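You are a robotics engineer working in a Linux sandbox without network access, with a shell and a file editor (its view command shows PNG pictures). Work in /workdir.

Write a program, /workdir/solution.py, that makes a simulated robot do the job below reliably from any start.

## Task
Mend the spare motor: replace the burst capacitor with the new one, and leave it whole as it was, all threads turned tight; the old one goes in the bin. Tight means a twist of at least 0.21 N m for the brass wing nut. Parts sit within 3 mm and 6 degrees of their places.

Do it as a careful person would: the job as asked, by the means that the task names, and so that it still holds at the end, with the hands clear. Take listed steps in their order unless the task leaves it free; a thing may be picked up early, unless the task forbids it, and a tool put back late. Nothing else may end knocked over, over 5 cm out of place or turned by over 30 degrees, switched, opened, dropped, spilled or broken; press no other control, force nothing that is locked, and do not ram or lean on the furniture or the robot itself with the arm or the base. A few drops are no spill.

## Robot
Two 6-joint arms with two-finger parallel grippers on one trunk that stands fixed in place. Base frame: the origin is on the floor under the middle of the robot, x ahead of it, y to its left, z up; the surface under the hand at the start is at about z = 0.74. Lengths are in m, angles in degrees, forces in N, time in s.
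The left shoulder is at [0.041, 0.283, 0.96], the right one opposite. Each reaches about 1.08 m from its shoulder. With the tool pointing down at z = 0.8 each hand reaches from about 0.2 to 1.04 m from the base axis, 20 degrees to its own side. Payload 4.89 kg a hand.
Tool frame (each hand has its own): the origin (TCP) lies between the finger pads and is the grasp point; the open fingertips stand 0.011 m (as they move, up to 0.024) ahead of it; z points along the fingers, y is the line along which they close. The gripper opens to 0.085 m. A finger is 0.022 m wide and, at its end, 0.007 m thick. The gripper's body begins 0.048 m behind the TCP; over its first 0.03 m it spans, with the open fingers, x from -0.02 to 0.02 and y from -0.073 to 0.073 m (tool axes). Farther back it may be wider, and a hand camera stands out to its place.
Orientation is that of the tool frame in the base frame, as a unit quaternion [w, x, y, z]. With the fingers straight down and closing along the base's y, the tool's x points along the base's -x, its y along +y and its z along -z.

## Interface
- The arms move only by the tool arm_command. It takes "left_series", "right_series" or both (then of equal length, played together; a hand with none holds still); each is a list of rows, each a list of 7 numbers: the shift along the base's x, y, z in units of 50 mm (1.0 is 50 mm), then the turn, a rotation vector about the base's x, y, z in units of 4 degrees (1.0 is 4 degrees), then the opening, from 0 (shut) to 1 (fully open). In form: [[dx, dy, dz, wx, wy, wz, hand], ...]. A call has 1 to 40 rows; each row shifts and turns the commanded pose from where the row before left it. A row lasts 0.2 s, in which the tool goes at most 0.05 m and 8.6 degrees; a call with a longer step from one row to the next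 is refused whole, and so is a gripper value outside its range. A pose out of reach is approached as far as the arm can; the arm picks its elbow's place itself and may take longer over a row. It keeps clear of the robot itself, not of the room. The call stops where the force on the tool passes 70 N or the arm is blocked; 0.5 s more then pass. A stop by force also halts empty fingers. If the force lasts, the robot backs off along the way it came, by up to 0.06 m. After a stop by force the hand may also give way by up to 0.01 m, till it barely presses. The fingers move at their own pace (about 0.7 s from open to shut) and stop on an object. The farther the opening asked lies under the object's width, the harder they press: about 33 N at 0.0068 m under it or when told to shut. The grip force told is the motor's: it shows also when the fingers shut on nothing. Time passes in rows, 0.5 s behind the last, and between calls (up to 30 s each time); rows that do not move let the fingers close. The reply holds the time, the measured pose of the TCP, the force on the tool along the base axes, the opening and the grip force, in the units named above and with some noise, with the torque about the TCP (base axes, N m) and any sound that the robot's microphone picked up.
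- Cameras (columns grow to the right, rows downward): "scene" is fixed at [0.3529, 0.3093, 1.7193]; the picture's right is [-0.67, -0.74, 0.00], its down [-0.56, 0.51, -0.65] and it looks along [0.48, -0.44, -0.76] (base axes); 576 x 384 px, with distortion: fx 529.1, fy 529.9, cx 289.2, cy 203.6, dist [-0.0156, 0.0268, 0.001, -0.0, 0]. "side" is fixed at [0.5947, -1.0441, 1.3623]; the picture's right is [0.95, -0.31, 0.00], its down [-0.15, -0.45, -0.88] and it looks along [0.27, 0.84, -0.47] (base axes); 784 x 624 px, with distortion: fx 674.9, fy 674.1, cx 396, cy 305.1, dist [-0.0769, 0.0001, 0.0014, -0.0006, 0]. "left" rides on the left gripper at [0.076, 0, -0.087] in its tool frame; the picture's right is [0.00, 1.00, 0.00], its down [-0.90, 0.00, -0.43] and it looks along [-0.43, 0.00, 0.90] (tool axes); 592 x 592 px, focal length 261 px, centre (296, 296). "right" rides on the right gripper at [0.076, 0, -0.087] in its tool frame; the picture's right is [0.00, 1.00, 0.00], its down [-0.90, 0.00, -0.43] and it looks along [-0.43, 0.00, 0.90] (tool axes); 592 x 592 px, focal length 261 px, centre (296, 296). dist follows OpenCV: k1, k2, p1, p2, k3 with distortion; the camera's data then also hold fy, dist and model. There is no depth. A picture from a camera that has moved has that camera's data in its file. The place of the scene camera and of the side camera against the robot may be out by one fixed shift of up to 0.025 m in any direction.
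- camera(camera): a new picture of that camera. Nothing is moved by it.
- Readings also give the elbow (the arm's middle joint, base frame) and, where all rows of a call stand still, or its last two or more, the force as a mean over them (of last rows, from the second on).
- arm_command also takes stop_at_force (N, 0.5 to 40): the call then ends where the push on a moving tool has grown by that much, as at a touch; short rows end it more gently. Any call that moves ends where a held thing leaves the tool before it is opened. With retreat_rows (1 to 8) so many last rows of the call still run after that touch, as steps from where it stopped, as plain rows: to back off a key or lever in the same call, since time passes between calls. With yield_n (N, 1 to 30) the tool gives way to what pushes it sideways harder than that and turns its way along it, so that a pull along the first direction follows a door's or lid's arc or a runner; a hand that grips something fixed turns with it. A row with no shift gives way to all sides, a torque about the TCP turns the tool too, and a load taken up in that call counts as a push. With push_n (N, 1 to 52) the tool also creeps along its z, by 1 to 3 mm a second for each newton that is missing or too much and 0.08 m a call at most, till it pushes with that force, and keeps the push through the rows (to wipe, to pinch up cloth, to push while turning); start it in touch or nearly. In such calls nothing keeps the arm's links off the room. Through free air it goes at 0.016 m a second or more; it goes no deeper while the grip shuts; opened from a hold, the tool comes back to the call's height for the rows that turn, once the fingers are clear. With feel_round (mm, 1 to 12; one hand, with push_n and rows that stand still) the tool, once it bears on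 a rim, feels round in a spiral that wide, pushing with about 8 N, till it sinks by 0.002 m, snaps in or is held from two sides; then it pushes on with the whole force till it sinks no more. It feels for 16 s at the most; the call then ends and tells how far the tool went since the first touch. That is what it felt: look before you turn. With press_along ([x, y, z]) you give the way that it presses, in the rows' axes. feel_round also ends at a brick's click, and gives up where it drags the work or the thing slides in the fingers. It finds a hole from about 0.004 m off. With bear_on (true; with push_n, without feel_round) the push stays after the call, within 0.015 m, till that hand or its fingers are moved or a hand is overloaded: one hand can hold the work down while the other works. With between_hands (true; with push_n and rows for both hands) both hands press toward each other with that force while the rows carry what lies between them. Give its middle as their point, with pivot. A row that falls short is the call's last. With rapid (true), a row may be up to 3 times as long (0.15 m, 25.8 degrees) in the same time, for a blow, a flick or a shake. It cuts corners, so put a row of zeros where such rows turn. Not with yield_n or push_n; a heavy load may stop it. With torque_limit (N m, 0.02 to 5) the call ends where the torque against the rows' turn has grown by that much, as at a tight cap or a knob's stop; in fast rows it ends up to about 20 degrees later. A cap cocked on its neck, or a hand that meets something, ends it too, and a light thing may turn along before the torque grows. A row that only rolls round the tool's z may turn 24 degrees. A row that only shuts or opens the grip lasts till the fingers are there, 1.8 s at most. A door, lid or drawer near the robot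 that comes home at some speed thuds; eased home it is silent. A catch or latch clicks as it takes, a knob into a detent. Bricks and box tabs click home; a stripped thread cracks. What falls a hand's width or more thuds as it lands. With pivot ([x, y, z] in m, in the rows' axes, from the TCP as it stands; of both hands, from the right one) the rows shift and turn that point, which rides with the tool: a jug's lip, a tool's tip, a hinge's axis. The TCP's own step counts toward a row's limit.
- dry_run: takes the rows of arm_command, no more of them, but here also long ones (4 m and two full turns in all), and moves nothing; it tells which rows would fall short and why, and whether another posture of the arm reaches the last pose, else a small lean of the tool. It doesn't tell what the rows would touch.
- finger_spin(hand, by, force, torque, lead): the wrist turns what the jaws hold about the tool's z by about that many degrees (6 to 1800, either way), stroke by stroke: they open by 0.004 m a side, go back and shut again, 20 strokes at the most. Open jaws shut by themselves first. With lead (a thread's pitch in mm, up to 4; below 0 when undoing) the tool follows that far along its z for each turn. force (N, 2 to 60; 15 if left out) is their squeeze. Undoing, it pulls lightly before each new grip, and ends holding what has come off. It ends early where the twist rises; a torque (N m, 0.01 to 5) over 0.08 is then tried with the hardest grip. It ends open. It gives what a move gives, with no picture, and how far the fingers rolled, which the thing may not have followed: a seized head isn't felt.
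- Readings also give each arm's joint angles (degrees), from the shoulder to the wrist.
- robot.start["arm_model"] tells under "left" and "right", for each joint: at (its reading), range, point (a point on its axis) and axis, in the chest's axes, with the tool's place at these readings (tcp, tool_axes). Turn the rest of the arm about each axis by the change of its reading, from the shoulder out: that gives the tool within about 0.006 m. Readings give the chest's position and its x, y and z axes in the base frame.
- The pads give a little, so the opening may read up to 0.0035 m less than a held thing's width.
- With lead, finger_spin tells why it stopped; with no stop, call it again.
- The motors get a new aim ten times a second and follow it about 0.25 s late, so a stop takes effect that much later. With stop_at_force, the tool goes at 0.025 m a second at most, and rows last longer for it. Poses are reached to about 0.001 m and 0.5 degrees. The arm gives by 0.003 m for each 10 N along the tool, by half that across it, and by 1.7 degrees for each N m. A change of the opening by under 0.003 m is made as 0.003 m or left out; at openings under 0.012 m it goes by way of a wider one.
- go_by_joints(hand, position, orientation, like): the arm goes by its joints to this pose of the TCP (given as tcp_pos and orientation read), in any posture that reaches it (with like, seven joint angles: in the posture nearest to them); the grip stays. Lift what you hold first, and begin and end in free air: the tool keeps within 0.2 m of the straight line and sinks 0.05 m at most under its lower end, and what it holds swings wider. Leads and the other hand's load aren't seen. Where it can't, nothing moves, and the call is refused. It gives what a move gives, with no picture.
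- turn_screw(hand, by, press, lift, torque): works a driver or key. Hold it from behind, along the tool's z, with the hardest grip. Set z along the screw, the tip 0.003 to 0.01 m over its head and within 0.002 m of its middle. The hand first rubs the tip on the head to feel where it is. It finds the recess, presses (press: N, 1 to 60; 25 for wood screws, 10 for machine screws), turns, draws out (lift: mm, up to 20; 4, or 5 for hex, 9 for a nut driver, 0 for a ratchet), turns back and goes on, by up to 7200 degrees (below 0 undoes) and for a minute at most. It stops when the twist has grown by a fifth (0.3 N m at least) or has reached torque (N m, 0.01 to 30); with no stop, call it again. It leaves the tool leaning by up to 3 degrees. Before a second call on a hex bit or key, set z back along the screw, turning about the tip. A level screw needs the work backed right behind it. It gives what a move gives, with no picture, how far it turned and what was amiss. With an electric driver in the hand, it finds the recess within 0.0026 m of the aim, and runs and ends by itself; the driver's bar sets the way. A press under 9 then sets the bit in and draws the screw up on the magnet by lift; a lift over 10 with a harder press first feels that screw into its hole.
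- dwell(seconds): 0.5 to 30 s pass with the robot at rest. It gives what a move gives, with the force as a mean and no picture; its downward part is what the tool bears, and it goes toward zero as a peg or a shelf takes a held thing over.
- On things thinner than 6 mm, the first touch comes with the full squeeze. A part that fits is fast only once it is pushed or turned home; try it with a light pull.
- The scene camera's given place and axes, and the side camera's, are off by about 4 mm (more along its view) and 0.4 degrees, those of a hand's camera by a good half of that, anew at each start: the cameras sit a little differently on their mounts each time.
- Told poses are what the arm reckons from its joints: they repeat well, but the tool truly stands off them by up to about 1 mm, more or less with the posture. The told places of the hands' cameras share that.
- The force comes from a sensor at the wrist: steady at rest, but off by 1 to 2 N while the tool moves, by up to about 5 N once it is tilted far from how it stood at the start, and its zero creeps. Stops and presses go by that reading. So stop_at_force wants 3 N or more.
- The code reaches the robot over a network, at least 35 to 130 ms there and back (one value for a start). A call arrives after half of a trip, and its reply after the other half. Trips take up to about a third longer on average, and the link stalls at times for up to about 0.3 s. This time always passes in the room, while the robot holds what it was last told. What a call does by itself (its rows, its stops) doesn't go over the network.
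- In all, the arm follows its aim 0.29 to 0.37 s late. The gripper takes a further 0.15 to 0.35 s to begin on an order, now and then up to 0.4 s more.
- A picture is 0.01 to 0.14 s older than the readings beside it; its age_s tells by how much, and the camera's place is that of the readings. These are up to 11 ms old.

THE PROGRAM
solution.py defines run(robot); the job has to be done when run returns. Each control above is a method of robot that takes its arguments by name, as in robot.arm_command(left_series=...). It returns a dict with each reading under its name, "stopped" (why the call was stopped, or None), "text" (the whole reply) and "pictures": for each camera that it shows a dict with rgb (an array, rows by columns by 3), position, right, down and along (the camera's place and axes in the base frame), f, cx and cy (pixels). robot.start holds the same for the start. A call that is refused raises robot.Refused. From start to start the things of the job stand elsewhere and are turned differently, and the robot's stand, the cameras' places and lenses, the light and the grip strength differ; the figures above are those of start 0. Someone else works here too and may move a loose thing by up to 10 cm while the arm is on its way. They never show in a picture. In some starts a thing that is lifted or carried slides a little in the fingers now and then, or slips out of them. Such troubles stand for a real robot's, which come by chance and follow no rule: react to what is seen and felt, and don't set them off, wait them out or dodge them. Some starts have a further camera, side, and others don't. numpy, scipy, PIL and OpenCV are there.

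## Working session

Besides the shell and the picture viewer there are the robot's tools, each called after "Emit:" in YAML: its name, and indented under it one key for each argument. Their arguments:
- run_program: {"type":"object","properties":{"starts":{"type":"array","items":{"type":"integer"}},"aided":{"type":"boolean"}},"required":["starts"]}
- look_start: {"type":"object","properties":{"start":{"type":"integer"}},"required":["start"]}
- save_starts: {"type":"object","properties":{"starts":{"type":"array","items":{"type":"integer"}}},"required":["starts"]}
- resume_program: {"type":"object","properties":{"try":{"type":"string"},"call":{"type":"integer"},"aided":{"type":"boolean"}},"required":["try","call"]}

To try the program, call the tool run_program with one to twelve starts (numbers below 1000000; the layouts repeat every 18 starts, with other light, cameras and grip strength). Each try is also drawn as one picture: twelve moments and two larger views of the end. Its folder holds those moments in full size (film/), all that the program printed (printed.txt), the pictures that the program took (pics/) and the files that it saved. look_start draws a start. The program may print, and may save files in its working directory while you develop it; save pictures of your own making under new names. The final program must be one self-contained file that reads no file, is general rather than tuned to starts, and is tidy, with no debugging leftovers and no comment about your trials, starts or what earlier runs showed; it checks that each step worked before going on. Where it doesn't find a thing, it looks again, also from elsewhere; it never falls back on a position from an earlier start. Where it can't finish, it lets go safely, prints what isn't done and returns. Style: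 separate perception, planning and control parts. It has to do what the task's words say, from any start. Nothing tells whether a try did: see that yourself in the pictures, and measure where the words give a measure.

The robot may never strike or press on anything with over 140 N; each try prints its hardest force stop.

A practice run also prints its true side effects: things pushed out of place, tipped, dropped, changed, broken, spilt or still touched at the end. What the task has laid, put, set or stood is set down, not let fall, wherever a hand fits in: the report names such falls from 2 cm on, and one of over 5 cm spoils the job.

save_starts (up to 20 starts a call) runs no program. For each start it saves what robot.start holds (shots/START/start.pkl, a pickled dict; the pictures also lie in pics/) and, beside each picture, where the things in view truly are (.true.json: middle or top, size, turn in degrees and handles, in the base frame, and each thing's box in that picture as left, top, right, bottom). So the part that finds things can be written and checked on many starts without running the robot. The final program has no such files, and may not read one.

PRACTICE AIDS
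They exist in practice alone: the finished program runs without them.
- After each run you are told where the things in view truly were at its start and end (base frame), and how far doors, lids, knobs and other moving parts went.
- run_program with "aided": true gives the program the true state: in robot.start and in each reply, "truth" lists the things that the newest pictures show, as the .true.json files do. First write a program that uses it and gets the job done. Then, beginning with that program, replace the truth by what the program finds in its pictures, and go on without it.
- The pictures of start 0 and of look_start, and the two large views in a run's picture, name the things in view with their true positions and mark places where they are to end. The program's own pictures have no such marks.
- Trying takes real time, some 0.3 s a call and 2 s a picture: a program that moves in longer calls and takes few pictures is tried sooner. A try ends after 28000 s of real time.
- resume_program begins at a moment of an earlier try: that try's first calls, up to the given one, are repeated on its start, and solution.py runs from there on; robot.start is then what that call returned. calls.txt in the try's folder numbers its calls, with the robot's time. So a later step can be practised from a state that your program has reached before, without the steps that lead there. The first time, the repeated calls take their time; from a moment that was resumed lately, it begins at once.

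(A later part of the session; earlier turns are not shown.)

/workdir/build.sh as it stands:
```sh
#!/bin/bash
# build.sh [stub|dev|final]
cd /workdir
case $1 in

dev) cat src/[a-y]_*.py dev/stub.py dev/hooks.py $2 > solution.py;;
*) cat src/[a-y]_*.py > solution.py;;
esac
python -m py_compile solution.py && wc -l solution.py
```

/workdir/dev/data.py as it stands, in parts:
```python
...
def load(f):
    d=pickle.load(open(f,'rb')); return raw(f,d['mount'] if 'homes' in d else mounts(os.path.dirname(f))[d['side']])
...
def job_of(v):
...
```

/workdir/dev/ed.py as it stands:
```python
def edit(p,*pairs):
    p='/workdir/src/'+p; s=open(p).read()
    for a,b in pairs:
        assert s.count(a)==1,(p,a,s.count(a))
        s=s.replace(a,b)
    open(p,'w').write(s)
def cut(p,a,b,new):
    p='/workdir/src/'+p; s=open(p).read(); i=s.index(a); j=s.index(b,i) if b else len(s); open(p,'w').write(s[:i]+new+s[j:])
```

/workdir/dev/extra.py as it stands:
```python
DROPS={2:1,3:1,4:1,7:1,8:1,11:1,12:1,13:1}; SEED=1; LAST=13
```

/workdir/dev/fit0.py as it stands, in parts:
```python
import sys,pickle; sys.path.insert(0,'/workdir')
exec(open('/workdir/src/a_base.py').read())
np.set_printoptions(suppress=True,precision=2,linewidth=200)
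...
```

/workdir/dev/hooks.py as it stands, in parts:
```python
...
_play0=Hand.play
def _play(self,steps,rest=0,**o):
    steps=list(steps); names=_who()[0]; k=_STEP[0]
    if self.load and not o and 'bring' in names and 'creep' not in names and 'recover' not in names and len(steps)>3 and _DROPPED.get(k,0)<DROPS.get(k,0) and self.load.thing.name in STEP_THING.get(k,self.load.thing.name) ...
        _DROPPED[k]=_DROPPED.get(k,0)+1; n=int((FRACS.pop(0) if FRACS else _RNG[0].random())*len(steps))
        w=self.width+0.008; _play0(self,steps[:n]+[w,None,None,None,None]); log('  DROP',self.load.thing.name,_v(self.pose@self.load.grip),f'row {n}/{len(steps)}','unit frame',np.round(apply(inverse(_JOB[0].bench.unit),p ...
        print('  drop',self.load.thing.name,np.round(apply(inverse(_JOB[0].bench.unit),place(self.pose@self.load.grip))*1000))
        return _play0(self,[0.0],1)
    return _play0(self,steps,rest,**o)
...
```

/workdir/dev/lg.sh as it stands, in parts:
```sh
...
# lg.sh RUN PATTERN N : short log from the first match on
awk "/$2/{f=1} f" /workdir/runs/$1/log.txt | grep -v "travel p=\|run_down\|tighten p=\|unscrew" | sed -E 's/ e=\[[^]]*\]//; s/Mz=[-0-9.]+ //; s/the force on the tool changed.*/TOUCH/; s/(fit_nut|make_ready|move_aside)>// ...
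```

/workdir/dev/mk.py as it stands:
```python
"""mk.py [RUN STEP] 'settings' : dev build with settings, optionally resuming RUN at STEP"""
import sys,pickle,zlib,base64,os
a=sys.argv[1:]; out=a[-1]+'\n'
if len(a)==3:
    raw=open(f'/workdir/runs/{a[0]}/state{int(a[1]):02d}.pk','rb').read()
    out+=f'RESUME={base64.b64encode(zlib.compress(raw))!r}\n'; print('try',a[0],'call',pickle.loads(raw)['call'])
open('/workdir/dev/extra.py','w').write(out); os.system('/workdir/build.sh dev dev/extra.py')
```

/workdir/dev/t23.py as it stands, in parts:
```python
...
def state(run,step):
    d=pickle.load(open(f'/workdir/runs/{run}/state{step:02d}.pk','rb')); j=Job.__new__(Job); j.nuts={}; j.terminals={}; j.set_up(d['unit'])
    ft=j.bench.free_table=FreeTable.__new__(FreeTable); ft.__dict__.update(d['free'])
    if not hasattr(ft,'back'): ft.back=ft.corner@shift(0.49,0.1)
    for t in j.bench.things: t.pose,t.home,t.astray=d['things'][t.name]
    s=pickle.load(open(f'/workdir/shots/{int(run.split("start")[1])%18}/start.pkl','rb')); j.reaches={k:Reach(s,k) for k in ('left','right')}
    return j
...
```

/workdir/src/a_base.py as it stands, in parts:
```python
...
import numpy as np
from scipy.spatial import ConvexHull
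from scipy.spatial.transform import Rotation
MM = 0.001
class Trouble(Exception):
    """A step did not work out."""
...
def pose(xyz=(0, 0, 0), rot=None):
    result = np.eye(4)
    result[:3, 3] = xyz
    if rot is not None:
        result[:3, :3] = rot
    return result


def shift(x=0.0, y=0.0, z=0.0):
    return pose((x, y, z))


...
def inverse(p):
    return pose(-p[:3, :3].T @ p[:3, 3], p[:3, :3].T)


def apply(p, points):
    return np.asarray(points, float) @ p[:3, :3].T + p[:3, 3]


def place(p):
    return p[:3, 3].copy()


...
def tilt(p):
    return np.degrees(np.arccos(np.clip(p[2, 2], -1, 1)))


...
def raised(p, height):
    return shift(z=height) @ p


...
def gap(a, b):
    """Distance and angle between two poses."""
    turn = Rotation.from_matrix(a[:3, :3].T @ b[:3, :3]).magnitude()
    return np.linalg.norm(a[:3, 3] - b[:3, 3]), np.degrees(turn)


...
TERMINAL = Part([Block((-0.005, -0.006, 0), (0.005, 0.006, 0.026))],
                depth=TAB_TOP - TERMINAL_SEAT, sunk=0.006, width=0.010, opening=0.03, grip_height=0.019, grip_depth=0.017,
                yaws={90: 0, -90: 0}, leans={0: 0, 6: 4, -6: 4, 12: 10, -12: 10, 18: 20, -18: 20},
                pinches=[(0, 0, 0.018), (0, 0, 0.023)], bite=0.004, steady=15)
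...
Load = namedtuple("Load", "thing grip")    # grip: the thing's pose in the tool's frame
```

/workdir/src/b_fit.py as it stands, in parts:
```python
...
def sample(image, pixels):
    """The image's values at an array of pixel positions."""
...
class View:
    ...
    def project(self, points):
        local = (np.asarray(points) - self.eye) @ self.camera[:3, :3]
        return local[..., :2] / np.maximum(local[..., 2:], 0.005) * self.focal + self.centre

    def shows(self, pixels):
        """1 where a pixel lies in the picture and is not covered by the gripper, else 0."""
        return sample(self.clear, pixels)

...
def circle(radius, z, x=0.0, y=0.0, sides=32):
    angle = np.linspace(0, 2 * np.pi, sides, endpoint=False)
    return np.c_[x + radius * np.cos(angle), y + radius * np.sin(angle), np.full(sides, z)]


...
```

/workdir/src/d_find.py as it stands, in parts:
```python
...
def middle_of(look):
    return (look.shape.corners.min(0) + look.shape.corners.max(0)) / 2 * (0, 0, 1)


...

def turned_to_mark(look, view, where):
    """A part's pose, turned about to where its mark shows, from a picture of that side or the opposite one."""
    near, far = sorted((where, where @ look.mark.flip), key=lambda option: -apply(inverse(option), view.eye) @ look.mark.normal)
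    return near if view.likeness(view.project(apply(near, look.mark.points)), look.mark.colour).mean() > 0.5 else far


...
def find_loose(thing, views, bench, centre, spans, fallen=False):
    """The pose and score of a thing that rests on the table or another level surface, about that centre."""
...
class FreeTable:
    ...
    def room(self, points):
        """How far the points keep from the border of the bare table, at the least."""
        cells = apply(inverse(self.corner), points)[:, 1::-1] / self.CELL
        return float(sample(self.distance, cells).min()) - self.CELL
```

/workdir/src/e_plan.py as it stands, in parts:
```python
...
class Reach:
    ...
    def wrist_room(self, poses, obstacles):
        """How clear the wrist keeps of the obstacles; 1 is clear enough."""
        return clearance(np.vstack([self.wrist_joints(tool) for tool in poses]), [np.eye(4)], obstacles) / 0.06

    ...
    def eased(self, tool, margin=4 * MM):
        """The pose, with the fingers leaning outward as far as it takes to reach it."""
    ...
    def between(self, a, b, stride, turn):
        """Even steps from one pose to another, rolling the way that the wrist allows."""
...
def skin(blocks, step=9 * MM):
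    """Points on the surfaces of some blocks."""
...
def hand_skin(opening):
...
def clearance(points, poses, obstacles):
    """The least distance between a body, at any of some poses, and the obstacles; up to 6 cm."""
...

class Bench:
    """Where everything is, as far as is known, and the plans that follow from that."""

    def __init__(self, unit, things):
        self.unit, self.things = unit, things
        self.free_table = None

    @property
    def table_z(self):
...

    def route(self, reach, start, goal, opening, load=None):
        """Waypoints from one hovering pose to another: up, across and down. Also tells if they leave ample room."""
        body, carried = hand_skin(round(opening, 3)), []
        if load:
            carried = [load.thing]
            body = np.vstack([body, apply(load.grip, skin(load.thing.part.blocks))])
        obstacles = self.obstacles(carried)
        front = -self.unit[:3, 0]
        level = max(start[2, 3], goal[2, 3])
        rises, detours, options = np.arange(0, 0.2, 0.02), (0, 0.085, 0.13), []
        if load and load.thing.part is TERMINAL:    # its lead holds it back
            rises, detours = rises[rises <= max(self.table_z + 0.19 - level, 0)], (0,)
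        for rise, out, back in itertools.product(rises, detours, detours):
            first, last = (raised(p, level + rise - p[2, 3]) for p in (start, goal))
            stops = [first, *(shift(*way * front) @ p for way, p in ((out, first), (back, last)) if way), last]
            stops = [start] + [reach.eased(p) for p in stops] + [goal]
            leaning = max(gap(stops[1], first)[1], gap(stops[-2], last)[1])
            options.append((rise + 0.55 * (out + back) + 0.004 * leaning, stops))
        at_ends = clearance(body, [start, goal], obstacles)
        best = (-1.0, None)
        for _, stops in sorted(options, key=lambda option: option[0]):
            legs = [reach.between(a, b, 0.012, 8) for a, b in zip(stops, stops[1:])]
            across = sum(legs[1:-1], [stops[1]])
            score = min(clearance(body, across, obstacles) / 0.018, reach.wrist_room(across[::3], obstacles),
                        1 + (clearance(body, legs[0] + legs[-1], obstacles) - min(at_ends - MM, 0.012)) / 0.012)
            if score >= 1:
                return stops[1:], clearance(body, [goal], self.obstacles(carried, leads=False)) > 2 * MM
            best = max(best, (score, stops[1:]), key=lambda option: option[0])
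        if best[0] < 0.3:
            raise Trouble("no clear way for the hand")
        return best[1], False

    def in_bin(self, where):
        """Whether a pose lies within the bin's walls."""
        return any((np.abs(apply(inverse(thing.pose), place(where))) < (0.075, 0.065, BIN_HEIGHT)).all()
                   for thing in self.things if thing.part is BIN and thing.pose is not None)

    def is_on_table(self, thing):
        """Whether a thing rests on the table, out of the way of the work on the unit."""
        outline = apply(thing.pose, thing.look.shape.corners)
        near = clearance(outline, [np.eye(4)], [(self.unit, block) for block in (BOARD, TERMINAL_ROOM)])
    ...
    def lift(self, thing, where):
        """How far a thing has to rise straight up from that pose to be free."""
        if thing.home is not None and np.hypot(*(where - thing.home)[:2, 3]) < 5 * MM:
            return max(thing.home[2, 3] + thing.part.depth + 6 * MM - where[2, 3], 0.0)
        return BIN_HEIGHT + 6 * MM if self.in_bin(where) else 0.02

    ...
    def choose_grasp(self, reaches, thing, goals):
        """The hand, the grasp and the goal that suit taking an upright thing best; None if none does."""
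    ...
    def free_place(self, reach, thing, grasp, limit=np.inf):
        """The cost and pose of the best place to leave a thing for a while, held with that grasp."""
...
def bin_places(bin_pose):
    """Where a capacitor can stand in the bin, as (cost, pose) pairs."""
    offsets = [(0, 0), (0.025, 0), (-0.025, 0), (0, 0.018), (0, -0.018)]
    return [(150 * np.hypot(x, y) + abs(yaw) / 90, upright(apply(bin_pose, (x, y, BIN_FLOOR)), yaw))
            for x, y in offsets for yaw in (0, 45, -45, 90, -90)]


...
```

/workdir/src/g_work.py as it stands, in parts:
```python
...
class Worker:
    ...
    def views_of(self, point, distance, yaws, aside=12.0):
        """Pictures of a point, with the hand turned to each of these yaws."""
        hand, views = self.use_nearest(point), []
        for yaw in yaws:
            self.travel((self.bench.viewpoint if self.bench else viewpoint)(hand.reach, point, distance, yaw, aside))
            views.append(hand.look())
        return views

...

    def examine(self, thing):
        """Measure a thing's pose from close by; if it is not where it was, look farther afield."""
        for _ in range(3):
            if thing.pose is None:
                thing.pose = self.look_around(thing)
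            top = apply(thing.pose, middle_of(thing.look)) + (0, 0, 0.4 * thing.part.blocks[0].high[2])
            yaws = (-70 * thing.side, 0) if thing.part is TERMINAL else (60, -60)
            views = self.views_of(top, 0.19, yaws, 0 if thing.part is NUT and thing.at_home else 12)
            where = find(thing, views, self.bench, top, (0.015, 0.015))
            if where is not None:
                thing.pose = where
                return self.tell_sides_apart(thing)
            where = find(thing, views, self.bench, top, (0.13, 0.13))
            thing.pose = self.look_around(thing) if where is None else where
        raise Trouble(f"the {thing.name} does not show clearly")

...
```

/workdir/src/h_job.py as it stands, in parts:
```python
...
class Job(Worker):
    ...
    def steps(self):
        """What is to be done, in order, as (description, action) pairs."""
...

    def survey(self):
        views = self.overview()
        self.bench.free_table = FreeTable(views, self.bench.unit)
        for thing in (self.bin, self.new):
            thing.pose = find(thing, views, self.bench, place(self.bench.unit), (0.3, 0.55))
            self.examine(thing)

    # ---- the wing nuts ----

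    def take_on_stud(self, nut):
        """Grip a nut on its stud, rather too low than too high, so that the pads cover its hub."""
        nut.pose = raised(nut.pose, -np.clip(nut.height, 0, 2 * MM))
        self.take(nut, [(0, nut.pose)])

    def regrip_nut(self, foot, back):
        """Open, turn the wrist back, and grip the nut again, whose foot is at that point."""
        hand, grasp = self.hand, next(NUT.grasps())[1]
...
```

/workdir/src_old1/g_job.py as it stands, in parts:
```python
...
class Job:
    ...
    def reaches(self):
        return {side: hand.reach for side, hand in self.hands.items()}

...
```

```bash
cd /workdir; cp -r src dev/src_050; python - <<'E'
exec(open('/workdir/dev/ed.py').read())
s=open('/workdir/src/e_plan.py').read()
a=s.index('    def route(self'); b=s.index('    def in_bin(self')
new='''    def route(self, reach, start, goal, opening, load=None):
        """Waypoints from one hovering pose to another. Also tells if they leave ample room."""
        body, carried = hand_skin(round(opening, 3)), []
        if load:
            carried = [load.thing]
            body = np.vstack([body, apply(load.grip, skin(load.thing.part.blocks))])
        obstacles, has_lead = self.obstacles(carried), bool(load) and load.thing.part is TERMINAL
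        ways = [(0.018, stops) for stops in self.high_ways(reach, start, goal, has_lead)]
        if load and not has_lead:
            ways[:0] = [(0.011, stops) for stops in self.low_ways(reach, start, goal, body, obstacles)]
        at_ends = clearance(body, [start, goal], obstacles)
        best = (-1.0, None)
        for margin, stops in ways:
            legs = [reach.between(a, b, 0.012, 8) for a, b in zip([start] + stops, stops)]
            across = sum(legs[1:-1], stops[:1])
            score = min(clearance(body, across, obstacles) / margin, reach.wrist_room(across[::3], obstacles),
                        1 + (clearance(body, legs[0] + legs[-1], obstacles) - min(at_ends - MM, 0.011)) / 0.012)
            if score >= 1:
                return stops, clearance(body, [goal], self.obstacles(carried, leads=False)) > 2 * MM
            best = max(best, (score, stops), key=lambda option: option[0])
        if best[0] < 0.3:
            raise Trouble("no clear way for the hand")
        return best[1], False

    def high_ways(self, reach, start, goal, has_lead):
        """Ways that go up, across at one level and down, the shortest first. A load's lead holds it back."""
        front, level = -self.unit[:3, 0], max(start[2, 3], goal[2, 3])
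        rises, detours, options = np.arange(0, 0.2, 0.02), (0, 0.085, 0.13), []
        if has_lead:
            rises, detours = rises[rises <= max(self.table_z + 0.19 - level, 0)], (0,)
        for rise, out, back in itertools.product(rises, detours, detours):
            first, last = (raised(p, level + rise - p[2, 3]) for p in (start, goal))
            stops = [first, *(shift(*way * front) @ p for way, p in ((out, first), (back, last)) if way), last]
            stops = [reach.eased(p) for p in stops]
            leaning = max(gap(stops[0], first)[1], gap(stops[-1], last)[1])
            options.append((rise + 0.55 * (out + back) + 0.004 * leaning, stops + [goal]))
        return [stops for _, stops in sorted(options, key=lambda option: option[0])]

    def low_ways(self, reach, start, goal, body, obstacles):
        """Ways that keep low, straight or by the front of the board, so that a load cannot fall far; the lowest first."""
        tracks, options = [[start, goal]], []
        for lane, width in itertools.product((-0.088, -0.11, -0.135), (0.19, 0.25)) if gap(start, goal)[0] > 0.1 else ():
            ends = apply(inverse(self.unit), [place(start), place(goal)]).clip((-1, -width, 0), (lane, width, 1))
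            tracks.append([start, pose(apply(self.unit, ends[0]), start[:3, :3]), pose(apply(self.unit, ends[1]), goal[:3, :3]), goal])
        for track in tracks:
            stops = low_stops(reach, track, body, obstacles)
            points = np.array([place(p) for p in [start] + stops])
            heights = np.array([apply(p, body)[:, 2].min() for p in [start] + stops]) - self.table_z
            options.append((np.linalg.norm(np.diff(points, axis=0), axis=1) @ (heights[1:] + heights[:-1] + 0.04), stops))
        return [stops for _, stops in sorted(options, key=lambda option: option[0])]

'''
s=s[:a]+new+s[b:]
a=s.index('class Bench:')
s=s[:a]+'''def low_stops(reach, track, body, obstacles, margin=0.012, step=6 * MM):
    """Waypoints over a track of poses, in level runs that are as low as the obstacles allow."""
    def at(tool, level):
        return reach.eased(raised(tool, level - tool[2, 3]))

    def is_clear(tool, level):
        return clearance(body, [at(tool, level)], obstacles) > margin

    legs = [reach.between(a, b, 0.012, 8) for a, b in zip(track, track[1:])]
    tools, bends = sum(legs, track[:1]), np.cumsum([len(leg) for leg in legs])
    levels, level = [], track[0][2, 3]
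    for tool in tools:
        while level < track[0][2, 3] + 0.25 and not is_clear(tool, level):
            level += step
        while is_clear(tool, level - step):
            level -= step
        levels.append(level)
    levels[0], levels[-1] = max(levels[0], track[0][2, 3]), max(levels[-1], track[-1][2, 3])
    runs = ndimage.minimum_filter1d(ndimage.maximum_filter1d(np.maximum(levels[1:], levels[:-1]), 7), 5)
    stops = [at(tools[0], runs[0])]
    for k in range(1, len(runs)):
        if abs(runs[k] - runs[k - 1]) > MM:
            stops += [at(tools[k], runs[k - 1]), at(tools[k], runs[k])]
        elif k in bends:
            stops.append(at(tools[k], runs[k]))
    return stops + [at(tools[-1], runs[-1]), track[-1]]


'''+s[a:]
open('/workdir/src/e_plan.py','w').write(s)
edit('a_base.py',('from scipy.spatial import ConvexHull','from scipy import ndimage\nfrom scipy.spatial import ConvexHull'))
E
cat > dev/t41.py <<'E'
exec(open('/workdir/dev/t23.py').read().split("if __name__")[0])
def show(j,thing,a,b,side,grasp):
    B=j.bench; reach=j.reaches[side]; load=Load(thing,inverse(grasp)); t0=time.time()
    stops,wide=B.route(reach,a,b,thing.part.width,load); t=time.time()-t0
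    pts=[tuple(int(x) for x in np.round(apply(inverse(B.unit),place(p@load.grip))*1000)) for p in [a]+stops]
    rows=sum(len(reach.between(p,q,0.025,8)) for p,q in zip([a]+stops,stops))
    print(thing.name,side,wide,f'{t:.1f}s rows {rows}',' '.join(f'{p[0]},{p[1]},{p[2]}' for p in pts))
def carry(j,thing,goals,height):
    B=j.bench; side,grasp,goal=B.choose_grasp(j.reaches,thing,goals); reach=j.reaches[side]
    if goal is thing.pose: goal=B.free_place(reach,thing,grasp)[1]
    a=reach.eased(raised(thing.pose@grasp,B.lift(thing,thing.pose)),MM); b=reach.eased(raised(goal@grasp,height+8*MM))
    show(j,thing,a,b,side,grasp)
for run in sys.argv[1:]:
    print('==',run)
    j=state(run,2); n=j.nuts['right']; carry(j,n,[(0,n.pose)],0.015)
    j=state(run,4); carry(j,j.hood,[(0,j.hood.pose)],0.015)
    j=state(run,7); carry(j,j.old,bin_places(j.bin.pose),0.056)
    j=state(run,8); carry(j,j.new,[(0,j.new.home)],0.03)
    j=state(run,11); carry(j,j.hood,[(0,j.hood.home)],0.06)
    j=state(run,13); n=j.nuts['left']; carry(j,n,[(0,n.home)],0.017)
E
python dev/t41.py 047_start206 047_start209 047_start212
```

```text
== 047_start206
right wing nut right True 1.4s rows 20 0,-56,169 0,-56,175 -36,-71,175 -36,-71,163 -65,-84,163 -65,-84,157 -72,-87,157 -72,-87,67 -86,-93,67 -86,-93,61 -93,-96,61 -93,-96,55 -122,-108,55 -122,-108,23
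hood right True 2.3s rows 30 0,0,169 0,0,175 -66,0,175 -66,0,127 -77,0,127 -77,0,121 -88,0,121 -88,0,115 -92,-50,115 -92,-50,103 -93,-60,103 -93,-60,31 -106,-210,31 -106,-210,23 -110,-250,23 -110,-264,23 -110,-264,23
burst capacitor left True 2.7s rows 37 0,0,55 0,0,61 -77,0,61 -77,0,103 -88,0,103 -88,0,115 -88,119,115 -88,119,109 -88,131,109 -88,131,31 -88,190,31 -18,252,31 -18,252,61 70,330,61 70,330,66 87,345,66 87,345,66
new capacitor right True 1.0s rows 9 -92,60,19 -92,60,37 -64,42,37 -64,42,61 0,0,62 0,0,62
hood right True 2.2s rows 28 -109,-263,20 -109,-263,20 -109,-250,20 -106,-210,20 -106,-210,32 -89,-10,32 -89,-10,38 -88,0,38 -88,0,62 -77,0,62 -77,0,128 -66,0,128 -66,0,176 0,0,176 0,0,176
left wing nut right True 1.6s rows 23 -98,192,20 -98,192,20 -78,165,20 -78,165,32 -68,151,32 -68,151,92 -54,131,92 -54,131,128 -44,117,128 -44,117,152 -39,110,152 -39,110,158 -34,104,158 -34,104,164 -24,90,164 -24,90,176 0,56,176 0,56,176
== 047_start209
right wing nut right True 1.5s rows 20 0,-56,169 0,-56,175 -36,-71,175 -36,-71,163 -65,-84,163 -65,-84,157 -72,-87,157 -72,-87,67 -86,-93,67 -86,-93,61 -93,-96,61 -93,-96,55 -122,-108,55 -122,-108,23
hood left True 2.3s rows 27 0,0,169 0,0,181 -41,124,181 -41,124,175 -51,155,175 -51,155,37 -78,238,37 -78,238,31 -88,269,31 -88,269,23 -98,300,23 -98,300,23
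burst capacitor left True 3.3s rows 36 0,0,55 0,0,61 -55,0,61 -55,0,91 -66,0,91 -66,0,103 -88,0,103 -88,83,103 -88,83,97 -88,95,97 -88,95,31 -88,178,31 -88,178,55 -88,190,55 -88,190,61 56,306,61 56,306,65 74,321,65 74,321,65
new capacitor left True 0.8s rows 11 -125,31,19 -125,31,25 -94,23,25 -94,23,37 -73,18,37 -73,18,61 0,0,62 0,0,62
hood left True 2.1s rows 31 -97,300,20 -97,300,20 -97,267,20 -97,267,32 -97,190,32 -87,9,32 -87,9,38 -86,0,38 -86,0,122 -75,0,122 -75,0,128 -64,0,128 -64,0,176 0,0,176 0,0,176
left wing nut left True 1.7s rows 25 -110,168,20 -110,168,20 -87,144,20 -87,144,26 -81,138,26 -81,138,32 -75,132,32 -75,132,56 -70,127,56 -70,127,122 -64,121,122 -64,121,128 -58,115,128 -58,115,152 -52,109,152 -52,109,158 -46,103,158 -46,103,164 -29,85,164 -29,85,176 0,56,176 0,56,176
== 047_start212
right wing nut right True 1.4s rows 20 0,-56,169 0,-56,175 -36,-71,175 -36,-71,163 -65,-84,163 -65,-84,157 -72,-87,157 -72,-87,67 -86,-93,67 -86,-93,61 -93,-96,61 -93,-96,55 -122,-108,55 -122,-108,23
hood right True 2.4s rows 29 0,0,169 0,0,175 -66,0,175 -66,0,127 -77,0,127 -77,0,121 -88,0,121 -88,0,37 -89,-10,37 -89,-10,31 -106,-210,31 -106,-210,23 -110,-250,23 -110,-264,23 -110,-264,23
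burst capacitor left True 3.2s rows 31 0,0,55 0,0,67 -66,0,67 -66,0,61 -77,0,61 -77,0,37 -88,0,37 -88,0,31 -88,142,31 -88,142,55 -88,153,55 -88,153,61 -88,189,61 88,275,61 88,275,66 109,285,66 109,285,66
new capacitor right True 1.9s rows 30 10,-317,19 10,-317,19 -4,-299,19 -4,-299,13 -88,-190,13 -88,-156,13 -88,-156,31 -88,-67,31 -88,-67,25 -88,-11,25 -88,-11,31 -88,0,31 -88,0,37 -77,0,37 -77,0,61 0,0,62 0,0,62
hood right True 2.4s rows 29 -109,265,20 -109,265,20 -109,250,20 -106,210,20 -106,210,32 -89,10,32 -89,10,38 -88,0,38 -88,0,116 -77,0,116 -77,0,128 -66,0,128 -66,0,176 0,0,176 0,0,176
left wing nut right True 1.7s rows 23 -122,108,20 -122,108,50 -101,100,50 -101,100,56 -88,94,56 -88,94,62 -81,91,62 -81,91,68 -74,88,68 -74,88,122 -68,85,122 -68,85,158 -61,82,158 -61,82,164 -34,70,164 -34,70,176 0,56,176 0,56,176
```

```bash
cd /workdir; python - <<'E'
exec(open('/workdir/dev/ed.py').read())
edit('d_find.py',('''def turned_to_mark(''','''def is_clean(view, capacitor):
    """Whether a capacitor plainly has no rust round its collar, which may be at either end if it lies."""
    tones = []
    for ring in (circle(0.0225, z) for z in ((0.072, 0.016) if tilt(capacitor) > 65 else (0.072,))):
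        sight, pixels = apply(inverse(capacitor), view.eye) - ring, view.project(apply(capacitor, ring))
        shown = ((sight * ring)[:, :2].sum(1) > 0.005 * np.linalg.norm(sight, axis=1)) & (view.shows(pixels) > 0.9)
        tones.append(np.median(sample(view.red - view.blue, pixels)[shown]) if shown.any() else np.inf)
    return max(tones) < 0.28


def turned_to_mark('''))
edit('h_job.py',('''    # ---- the wing nuts ----
''','''    def examine(self, thing):
        """As for any thing; but a stray capacitor counts as the burst one only if it is rusty."""
        super().examine(thing)
        if thing is self.old and not thing.at_home and not self.bench.in_bin(thing.pose):
            view, = self.views_of(apply(thing.pose, middle_of(thing.look)), 0.22, [0], -6)
            if is_clean(view, thing.pose):
                thing.pose, self.new.pose, self.new.astray = self.new.pose, thing.pose, True
                raise Trouble("the capacitor that was found is the new one")

    # ---- the wing nuts ----
'''))
E
cat > dev/t42.py <<'E'
exec(open('/workdir/dev/data.py').read())
rows=pickle.load(open('/tmp/rows.pk','rb'))
for k,r in rows.items():
    res=[]
    for x in r:
        if x[5]>65 or 'find_key' in x[6]:
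            v=load(x[6]); res.append((x[5]>65,bool(is_clean(v,v.d['guess']))))
    import collections; print(k,collections.Counter(res))
run='/workdir/runs/050_start2'
vs=[load(glob.glob(f'{run}/v{n:03d}*.pkl')[0]) for n in (43,44,45,46)]; j=job_of(vs[0])
_s=search
def search(*a,**k):
    r=_s(*a,**k)
    if r[0] is not None and r[1]>0.2: print('   ',np.round(apply(r[0],(0,0,0.048))*1000),round(tilt(r[0])),round(r[1],2))
    return r
for fallen in (False,True): print(find_loose(j.old,vs,j.bench,place(j.bench.unit),(0.3,0.55),fallen)[1])
E
python dev/t42.py
```

```text
burst Counter({(np.True_, False): 41})
new Counter({(np.False_, True): 93, (np.True_, True): 42})
    [1069. -459.  813.] 14 0.29
    [ 996. -530.  813.] 4 0.24
    [ 996. -555.  810.] 3 0.23
    [ 998. -534.  810.] 6 0.25
    [1035. -448.  810.] 5 0.23
    [ 979. -511.  790.] 9 0.22
    [ 812. -304.  789.] 5 0.2
    [ 979. -512.  790.] 8 0.22
    [ 812. -304.  788.] 5 0.21
0.22169709546167565
    [672. 233. 783.] 95 0.21
    [672. 234. 780.] 96 0.24
    [ 766. -253.  784.] 89 0.33
    [674. 237. 764.] 90 0.43
    [1005. -528.  765.] 78 0.34
    [ 817. -200.  765.] 92 0.52
    [ 773. -264.  766.] 93 0.32
    [674. 237. 764.] 90 0.43
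    [1006. -528.  764.] 78 0.34
    [ 817. -200.  765.] 92 0.52
    [ 773. -264.  766.] 93 0.32
0.5230007551393538
```

```bash
cd /workdir; python - <<'E'
s=open('dev/hooks.py').read()
s=s.replace("w=self.width+0.008; _play0(self,steps[:n]+[w,None,None,None,None]);","w=self.width+0.008; n and _play0(self,steps[:n]); _play0(self,[w,None,None,None,None]);")
open('dev/hooks.py','w').write(s)
E
python dev/mk.py 'SEED=1'
```

```text
2218 solution.py
```

Emit:
run_program:
  starts: [216,219,224,227]
  aided: true

```text
start 216: the program ran to its end; ended at 1375 s after 541 calls; force stops 0; side effects: none; picture: runs/051_start216/film.png
truly, at the start (base frame, m): new capacitor middle [0.775, -0.314, 0.789], turned -133.0 degrees; green terminal hood middle [0.855, -0.1, 0.881], turned -90.0 degrees; brass wing nut middle [0.855, -0.044, 0.9], turned -90.0 degrees; brass wing nut middle [0.855, -0.156, 0.9], turned -90.0 degrees; burst capacitor middle [0.853, -0.1, 0.813], turned -90.0 degrees; scrap tray top [0.88, 0.193, 0.744], turned -54.0 degrees
truly, at the end (base frame, m): new capacitor middle [0.853, -0.1, 0.813], turned -91.0 degrees; green terminal hood middle [0.855, -0.101, 0.881], turned -90.0 degrees; brass wing nut middle [0.855, -0.044, 0.9], turned -103.0 degrees; brass wing nut middle [0.855, -0.156, 0.9], turned -107.0 degrees; burst capacitor middle [0.878, 0.195, 0.793], turned -45.0 degrees

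start 219: the program ran to its end; ended at 1327 s after 534 calls; force stops 0; side effects: none; picture: runs/051_start219/film.png
truly, at the start (base frame, m): new capacitor middle [0.647, -0.218, 0.789], turned 30.0 degrees; green terminal hood middle [0.755, -0.15, 0.881], turned -90.0 degrees; brass wing nut middle [0.755, -0.094, 0.9], turned -90.0 degrees; brass wing nut middle [0.755, -0.206, 0.9], turned -90.0 degrees; burst capacitor middle [0.753, -0.15, 0.813], turned -90.0 degrees; scrap tray top [0.689, 0.131, 0.744], turned -62.0 degrees; bin middle [0.689, 0.131, 0.765], turned -62.0 degrees; black motor lead middle [0.81, -0.096, 0.829]
truly, at the end (base frame, m): new capacitor middle [0.753, -0.15, 0.813], turned -89.0 degrees; green terminal hood middle [0.754, -0.151, 0.881], turned -90.0 degrees; black push-on terminal middle [0.755, -0.138, 0.866], turned -89.0 degrees; brass wing nut middle [0.755, -0.094, 0.9], turned -102.0 degrees; brass wing nut middle [0.755, -0.206, 0.9], turned -109.0 degrees; burst capacitor middle [0.701, 0.13, 0.793], turned -91.0 degrees; scrap tray top [0.689, 0.131, 0.744], turned -62.0 degrees; green motor lead middle [0.812, -0.2, 0.825]
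  trouble: the left wing nut is not where it was 994

start 224: the program ran to its end; ended at 1345 s after 543 calls; force stops 0; side effects: none; picture: runs/051_start224/film.png
truly, at the start (base frame, m): new capacitor middle [0.662, -0.042, 0.789], turned -46.0 degrees; green terminal hood middle [0.755, -0.1, 0.881], turned -90.0 degrees; brass wing nut middle [0.755, -0.044, 0.9], turned -90.0 degrees; brass wing nut middle [0.755, -0.156, 0.9], turned -90.0 degrees; burst capacitor middle [0.753, -0.1, 0.813], turned -90.0 degrees; scrap tray top [0.841, 0.245, 0.744], turned -112.0 degrees
truly, at the end (base frame, m): new capacitor middle [0.753, -0.1, 0.813], turned -89.0 degrees; green terminal hood middle [0.755, -0.1, 0.881], turned -90.0 degrees; brass wing nut middle [0.755, -0.044, 0.9], turned -94.0 degrees; brass wing nut middle [0.755, -0.156, 0.9], turned -101.0 degrees; burst capacitor middle [0.852, 0.25, 0.793], turned -91.0 degrees; scrap tray top [0.841, 0.245, 0.744], turned -112.0 degrees

start 227: the program ran to its end; ended at 1423 s after 544 calls; force stops 0; side effects: none; picture: runs/051_start227/film.png
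truly, at the start (base frame, m): new capacitor middle [0.731, 0.032, 0.789], turned 160.0 degrees; green terminal hood middle [0.855, 0.0, 0.881], turned -90.0 degrees; brass wing nut middle [0.855, 0.056, 0.9], turned -90.0 degrees; brass wing nut middle [0.855, -0.056, 0.9], turned -90.0 degrees; burst capacitor middle [0.853, 0.0, 0.813], turned -90.0 degrees; scrap tray top [0.928, 0.32, 0.744], turned -111.0 degrees
truly, at the end (base frame, m): new capacitor middle [0.853, 0.0, 0.813], turned -90.0 degrees; green terminal hood middle [0.855, 0.0, 0.881], turned -90.0 degrees; brass wing nut middle [0.855, 0.056, 0.9], turned 45.0 degrees; brass wing nut middle [0.855, -0.056, 0.9], turned -98.0 degrees; burst capacitor middle [0.928, 0.319, 0.793], turned -90.0 degrees; scrap tray top [0.928, 0.32, 0.744], turned -111.0 degrees
```

```bash
cd /workdir; grep -n "left wing nut" runs/051_start219/log.txt | cut -c1-200 | head -20; echo; awk '/STEP 13/{f=1} f' runs/051_start227/log.txt | grep -v "travel p=" | sed -E 's/ e=\[[^]]*\]//; s/the force on the tool changed.*/TOUCH/; s/(fit_nut|make_ready|move_aside)>//g; s/lean=\[[^]]*\]//' | cut -c1-150 | awk 'NR<30 || /run_down p|find|STEP|let_go/' | head -70
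```

```text
106:STEP 3 take off the left wing nut call 91 state 3
108:  LOOK 020_r_remove_nut-examine left wing nut [([0.755, -0.094, 0.9], -90.0, 0), ([0.656, -0.342, 0.749], -180.0, 0)]
110:  LOOK 021_r_remove_nut-examine left wing nut [([0.755, -0.094, 0.9], -90.0, 0), ([0.656, -0.342, 0.749], -180.0, 0)]
111:  find left wing nut (0.015, 0.015) [754.8 -94.1 889.6] y-89.7 t0 [0.7, 0.0, 0.0, 0.0, 0.71] 1.1s ERR [-0.2 -0.1 -1.4] 0.3
113:  LOOK 022_r_remove_nut-grip left wing nut [([0.755, -0.094, 0.9], -90.0, 0), ([0.656, -0.342, 0.749], -180.0, 0)]
114:  adjusted left wing nut [754.8 -93.4 889.6] y-90.9 t0 [0.72] 0.1s ERR [-0.2  0.6 -1.4] -0.9
162:  LOOK 023_r_remove_nut-bring left wing nut [([0.633, -0.09, 0.773], -179.0, 0), ([0.656, -0.342, 0.749], -180.0, 0)]
163:  held left wing nut [-0.2 -0.  -0.5] 0.4 [0.69, 0.7] 0.1s ERR [ 0.3 -0.3 -0.2] -0.2
445:STEP 13 tighten the left wing nut call 387 state 13
447:  LOOK 066_r_fit_nut-examine left wing nut [([0.632, -0.091, 0.749], 180.0, 0), ([0.755, -0.206, 0.9], -96.0, 0)]
449:  LOOK 067_r_fit_nut-examine left wing nut [([0.632, -0.091, 0.749], 180.0, 0), ([0.755, -0.206, 0.9], -96.0, 0)]
450:  find left wing nut (0.015, 0.015) [631.9 -90.5 739.5] y0.2 t0 [0.75] 0.2s ERR [-0.1  0.5 -0.5] 0.2
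452:  LOOK 068_r_fit_nut-grip left wing nut [([0.654, -0.043, 0.749], -178.0, 0), ([0.755, -0.206, 0.9], -96.0, 0)]
453:  adjusted left wing nut None [0.0] 0.1s 
454:  TROUBLE the left wing nut is not where it was
456:STEP 13 tighten the left wing nut call 394 state 33
458:  LOOK 069_r_fit_nut-examine left wing nut [([0.654, -0.043, 0.749], -178.0, 0), ([0.755, -0.206, 0.9], -96.0, 0)]
460:  LOOK 070_r_fit_nut-examine left wing nut [([0.654, -0.043, 0.749], -178.0, 0), ([0.755, -0.206, 0.9], -96.0, 0)]
461:  find left wing nut (0.015, 0.015) None [0.0, 0.0] 1.1s 
462:  find left wing nut (0.13, 0.13) [653.1 -43.  739.4] y1.6 t0 [0.45, 0.29, 0.27, 0.25, 0.03, 0.23, 0.18, 0.18, 0.16, 0.05, 0.21, 0.14, 0.06, 0.19] 12.8s ERR [-0.9 -0.  -0.6] -0.4

STEP 13 tighten the left wing nut call 402 state 13
  LOOK 066_l_fit_nut-examine left wing nut [([0.746, 0.156, 0.749], 0.0, 0), ([0.855, -0.056, 0.9], -86.0, 0)]
  LOOK 067_l_fit_nut-examine left wing nut [([0.746, 0.156, 0.749], 0.0, 0), ([0.855, -0.056, 0.9], -86.0, 0)]
  find left wing nut (0.015, 0.015) [745.8 155.4 740.7] y-0.1 t0 [0.62] 0.2s ERR [-0.2 -0.6  0.7] -0.1
  LOOK 068_l_fit_nut-grip left wing nut [([0.746, 0.156, 0.749], 0.0, 0), ([0.855, -0.056, 0.9], -86.0, 0)]
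  adjusted left wing nut [746.  155.5 740.7] y-0.3 t0 [0.63] 0.1s ERR [-0.  -0.5  0.7] -0.3
1095 l take>grip p=[746.1 156.2 787.2] yaw=-0.3  F=[-0.4, 0.2, 0.1] Mz=0.01 w=39.9   
1098 l take>grip>creep p=[745.9 156.4 766.4] yaw=-0.3  F=[0.2, -0.2, 0.2] Mz=0.01 w=39.9   
1099 l take>grip>creep p=[746.6 155.4 766.6] yaw=-0.3  F=[-0.2, 0.0, -0.7] Mz=0.03 w=39.9   
1101 l take>grip>set_jaws p=[746.5 155.6 767.4] yaw=-0.3  F=[-0.5, 0.2, -0.3] Mz=0.03 w=12.9   
1103 l insert>lift p=[746.5 155.4 786.4] yaw=-0.3  F=[0.5, 0.4, -1.3] Mz=0.0 w=12.9 h=-132.3  
  LOOK 069_l_fit_nut-bring left wing nut [([0.855, 0.055, 0.925], 84.0, 0), ([0.855, -0.056, 0.9], -86.0, 0)]
  held left wing nut [-0.  0.  0.] 0.2 [0.59, 0.59] 0.1s ERR [ 0.3 -0.   0.8] 0.2
1114 l insert>bring>creep p=[855.4  55.8 935.8] yaw=84.0  F=[0.4, 0.4, 0.3] Mz=-0.01 w=12.9 h=17.1  
1115 l insert>lower p=[854.8  55.7 924.3] yaw=84.0  F=[0.0, 0.4, 0.7] Mz=0.01 w=12.9 h=5.6  TOUCH
1118 l press p=[854.8  55.7 924.3] yaw=84.0  F=[-0.4, 0.7, 5.4] Mz=0.02 w=12.9 h=5.6  
1122 l run_down p=[854.4  55.1 923.9] yaw=-96.0  F=[-0.3, 0.2, 4.8] Mz=0.02 w=12.9 h=5.2  
1125 l run_down>regrip_nut p=[854.7  54.6 921. ] yaw=84.0  F=[-0.1, 0.2, -0.8] Mz=0.0 w=40.9 h=2.3  
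1128 l run_down>regrip_nut p=[855.   56.3 922.6] yaw=84.0  F=[-1.6, 0.9, -0.5] Mz=0.0 w=12.9 h=4.6  
1131 l run_down p=[854.9  54.8 922.2] yaw=-95.9  F=[-0.7, -3.3, 5.0] Mz=0.0 w=12.9 h=4.2  
1135 l run_down>regrip_nut p=[855.3  55.6 919.2] yaw=84.1  F=[-0.1, 0.3, 0.4] Mz=0.01 w=39.5 h=1.2  
1137 l run_down>regrip_nut p=[854.9  55.7 922.2] yaw=84.0  F=[-0.6, 0.1, -0.2] Mz=-0.01 w=12.9 h=4.2  
1142 l run_down p=[854.9  55.2 921.7] yaw=-96.0  F=[-1.3, 0.2, -2.1] Mz=-0.01 w=12.9 h=3.7  
1145 l run_down>regrip_nut p=[854.9  55.7 922.9] yaw=84.2  F=[-0.2, -0.1, -0.1] Mz=0.0 w=39.5 h=4.9  
1148 l run_down>regrip_nut p=[854.9  55.6 922.1] yaw=84.1  F=[-0.1, 0.6, 2.1] Mz=-0.01 w=12.9 h=4.1  
1153 l run_down p=[855.1  55.3 921.6] yaw=-96.2  F=[0.1, 0.9, 3.3] Mz=0.02 w=12.9 h=3.6  
1154 l run_down>comes_free p=[855.1  55.3 921.6] yaw=-96.0  F=[-0.8, 1.3, -5.0] Mz=-0.04 w=12.9 h=3.6  
1155 l run_down>comes_free p=[855.1  55.3 921.6] yaw=-96.0  F=[-1.1, 1.2, -0.1] Mz=-0.03 w=12.9 h=3.6  
1158 l run_down>regrip_nut p=[855.   55.2 921.4] yaw=84.2  F=[-0.5, 0.3, 0.0] Mz=0.0 w=39.5 h=3.4  
1165 l run_down p=[854.9  55.3 920.9] yaw=-95.8  F=[-0.1, 0.5, 0.5] Mz=0.04 w=12.9 h=2.9  
1175 l run_down p=[854.9  55.2 920.9] yaw=-95.8  F=[-1.0, 0.5, -2.2] Mz=-0.02 w=12.9 h=2.9  
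1185 l run_down p=[854.9  55.3 920.5] yaw=-96.2  F=[0.5, 0.1, 3.0] Mz=0.03 w=12.9 h=2.5  
1194 l run_down p=[854.6  54.4 919.5] yaw=-96.2  F=[0.1, -3.3, -0.1] Mz=0.04 w=12.9 h=1.5  
1203 l run_down p=[855.1  55.7 919.1] yaw=-95.9  F=[0.8, 0.4, 0.2] Mz=0.03 w=12.9 h=1.1  
1213 l run_down p=[854.9  56.4 918.1] yaw=-96.0  F=[0.2, 2.8, -0.3] Mz=0.03 w=12.9 h=0.1  
1224 l run_down p=[854.8  55.2 918.1] yaw=-96.1  F=[-3.6, -0.7, -0.6] Mz=0.03 w=12.9 h=0.1  
1233 l run_down p=[855.   55.6 917.2] yaw=-95.8  F=[-1.2, 0.9, -0.1] Mz=0.0 w=12.9 h=-0.8  the torque grew by the amount asked; the commanded pose is 
1271 l let_go>set_jaws p=[855.1  55.5 917.1] yaw=-154.0  F=[0.0, 0.5, 0.7] Mz=0.0 w=40.3   
1274 l let_go>back_off p=[855.1  55.4 957.1] yaw=-154.0  F=[0.0, 0.4, 0.0] Mz=-0.03 w=40.3   
  find left wing nut (0.015, 0.015) [855.   55.5 891.6] y49.3 t0 [0.6, 0.0, 0.0, 0.0, 0.6] 1.0s ERR [ 0.  -0.5  0.6] 0.3
STEP 14 check that both wing nuts stay tight call 483 state 14
  find right wing nut (0.015, 0.015) [855.2 -56.4 891.7] y-85.6 t0 [0.72, 0.3, 0.08, 0.08, 0.08, 0.08, 0.1, 0.72] 1.1s ERR [ 0.2 -0.4  0.7] 0.4
1344 r go_round>let_go>set_jaws p=[855.2 -56.6 917.4] yaw=58.2  F=[0.5, -0.5, -0.1] Mz=0.05 w=40.3   
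1346 r go_round>let_go>back_off p=[854.9 -56.6 957.6] yaw=58.2  F=[0.4, -0.3, -0.2] Mz=0.02 w=40.3   
  find right wing nut (0.015, 0.015) [855.3 -56.6 891.3] y81.5 t0 [0.67, 0.01, 0.01, 0.09, 0.67] 0.7s ERR [ 0.3 -0.6  0.3] -0.5
  find left wing nut (0.015, 0.015) [854.9  55.6 892. ] y49.6 t0 [0.66, 0.0, 0.0, 0.0, 0.66] 0.7s ERR [-0.1 -0.4  1. ] -0.4
1404 l go_round>let_go>set_jaws p=[854.6  55.4 918.4] yaw=21.1  F=[0.2, 0.0, -0.2] Mz=-0.02 w=40.3   
1407 l go_round>let_go>back_off p=[854.2  55.5 958.3] yaw=21.1  F=[-0.5, -0.1, 0.0] Mz=-0.01 w=40.3   
  find left wing nut (0.015, 0.015) [855.1  55.5 891.8] y45.4 t0 [0.61, 0.0, 0.0, 0.0, 0.61] 0.7s ERR [ 0.1 -0.5  0.8] 0.4
```

```bash
cd /workdir; awk '/STEP 13/{f=1} f' runs/051_start227/log.txt | grep "tighten p=\|STEP" | sed -E 's/.*yaw=([-0-9.]+).*Mz=([-0-9.]+).*/\1:\2/' | tr '\n' ' '; echo; for r in runs/04[57]_start* runs/051_start*; do grep -h "find .* wing nut" $r/log.txt | tail -1 | sed -E 's/.* y([-0-9.]+) t.*/\1/' ; done | tr '\n' ' '; cat runs/051_start227/printed.txt | tail; ls runs/051_start227 | grep -v "^v\|state"
```

```text
STEP 13 tighten the left wing nut call 402 state 13 -98.4:0.04 -101.6:0.04 -104.5:-0.02 -107.8:-0.05 -110.6:-0.07 -113.8:-0.03 -116.4:0.06 -119.3:0.08 -122.3:0.1 -125.4:0.11 -128.3:0.14 -131.3:0.11 -134.1:0.16 -137.1:0.21 -140.4:0.23 -143.1:0.27 -144.7:0.2 -147.6:0.25 -149.1:0.35 -150.6:0.29 -152.0:0.39 -153.5:0.36 STEP 14 check that both wing nuts stay tight call 483 state 14 91.5:0.12 88.4:0.09 85.4:0.07 82.1:0.02 79.3:0.01 76.1:0.01 73.6:0.19 70.8:0.22 67.7:0.33 66.2:0.32 64.9:0.31 63.3:0.39 61.8:0.3 60.2:0.38 58.8:0.45 46.9:0.07 43.8:0.04 40.9:0.01 37.7:-0.01 34.6:-0.05 31.5:-0.05 29.0:0.07 26.5:0.25 25.0:0.29 23.5:0.33 22.1:0.44 
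75.5 77.0 90.0 77.9 42.8 44.9 -90.1 78.8 79.9 40.9 48.1 47.3 74.6 38.9 -96.6 75.8 45.1 45.3 77.0 78.3 86.5 45.4 calls.txt
film
film.png
log.txt
pics
printed.txt
solution.py
```

```bash
cd /workdir; python dev/mk.py 'SEED=2; LAST=11; DROPS={4:1,7:2,8:2,11:1}'
```

```text
2218 solution.py
```

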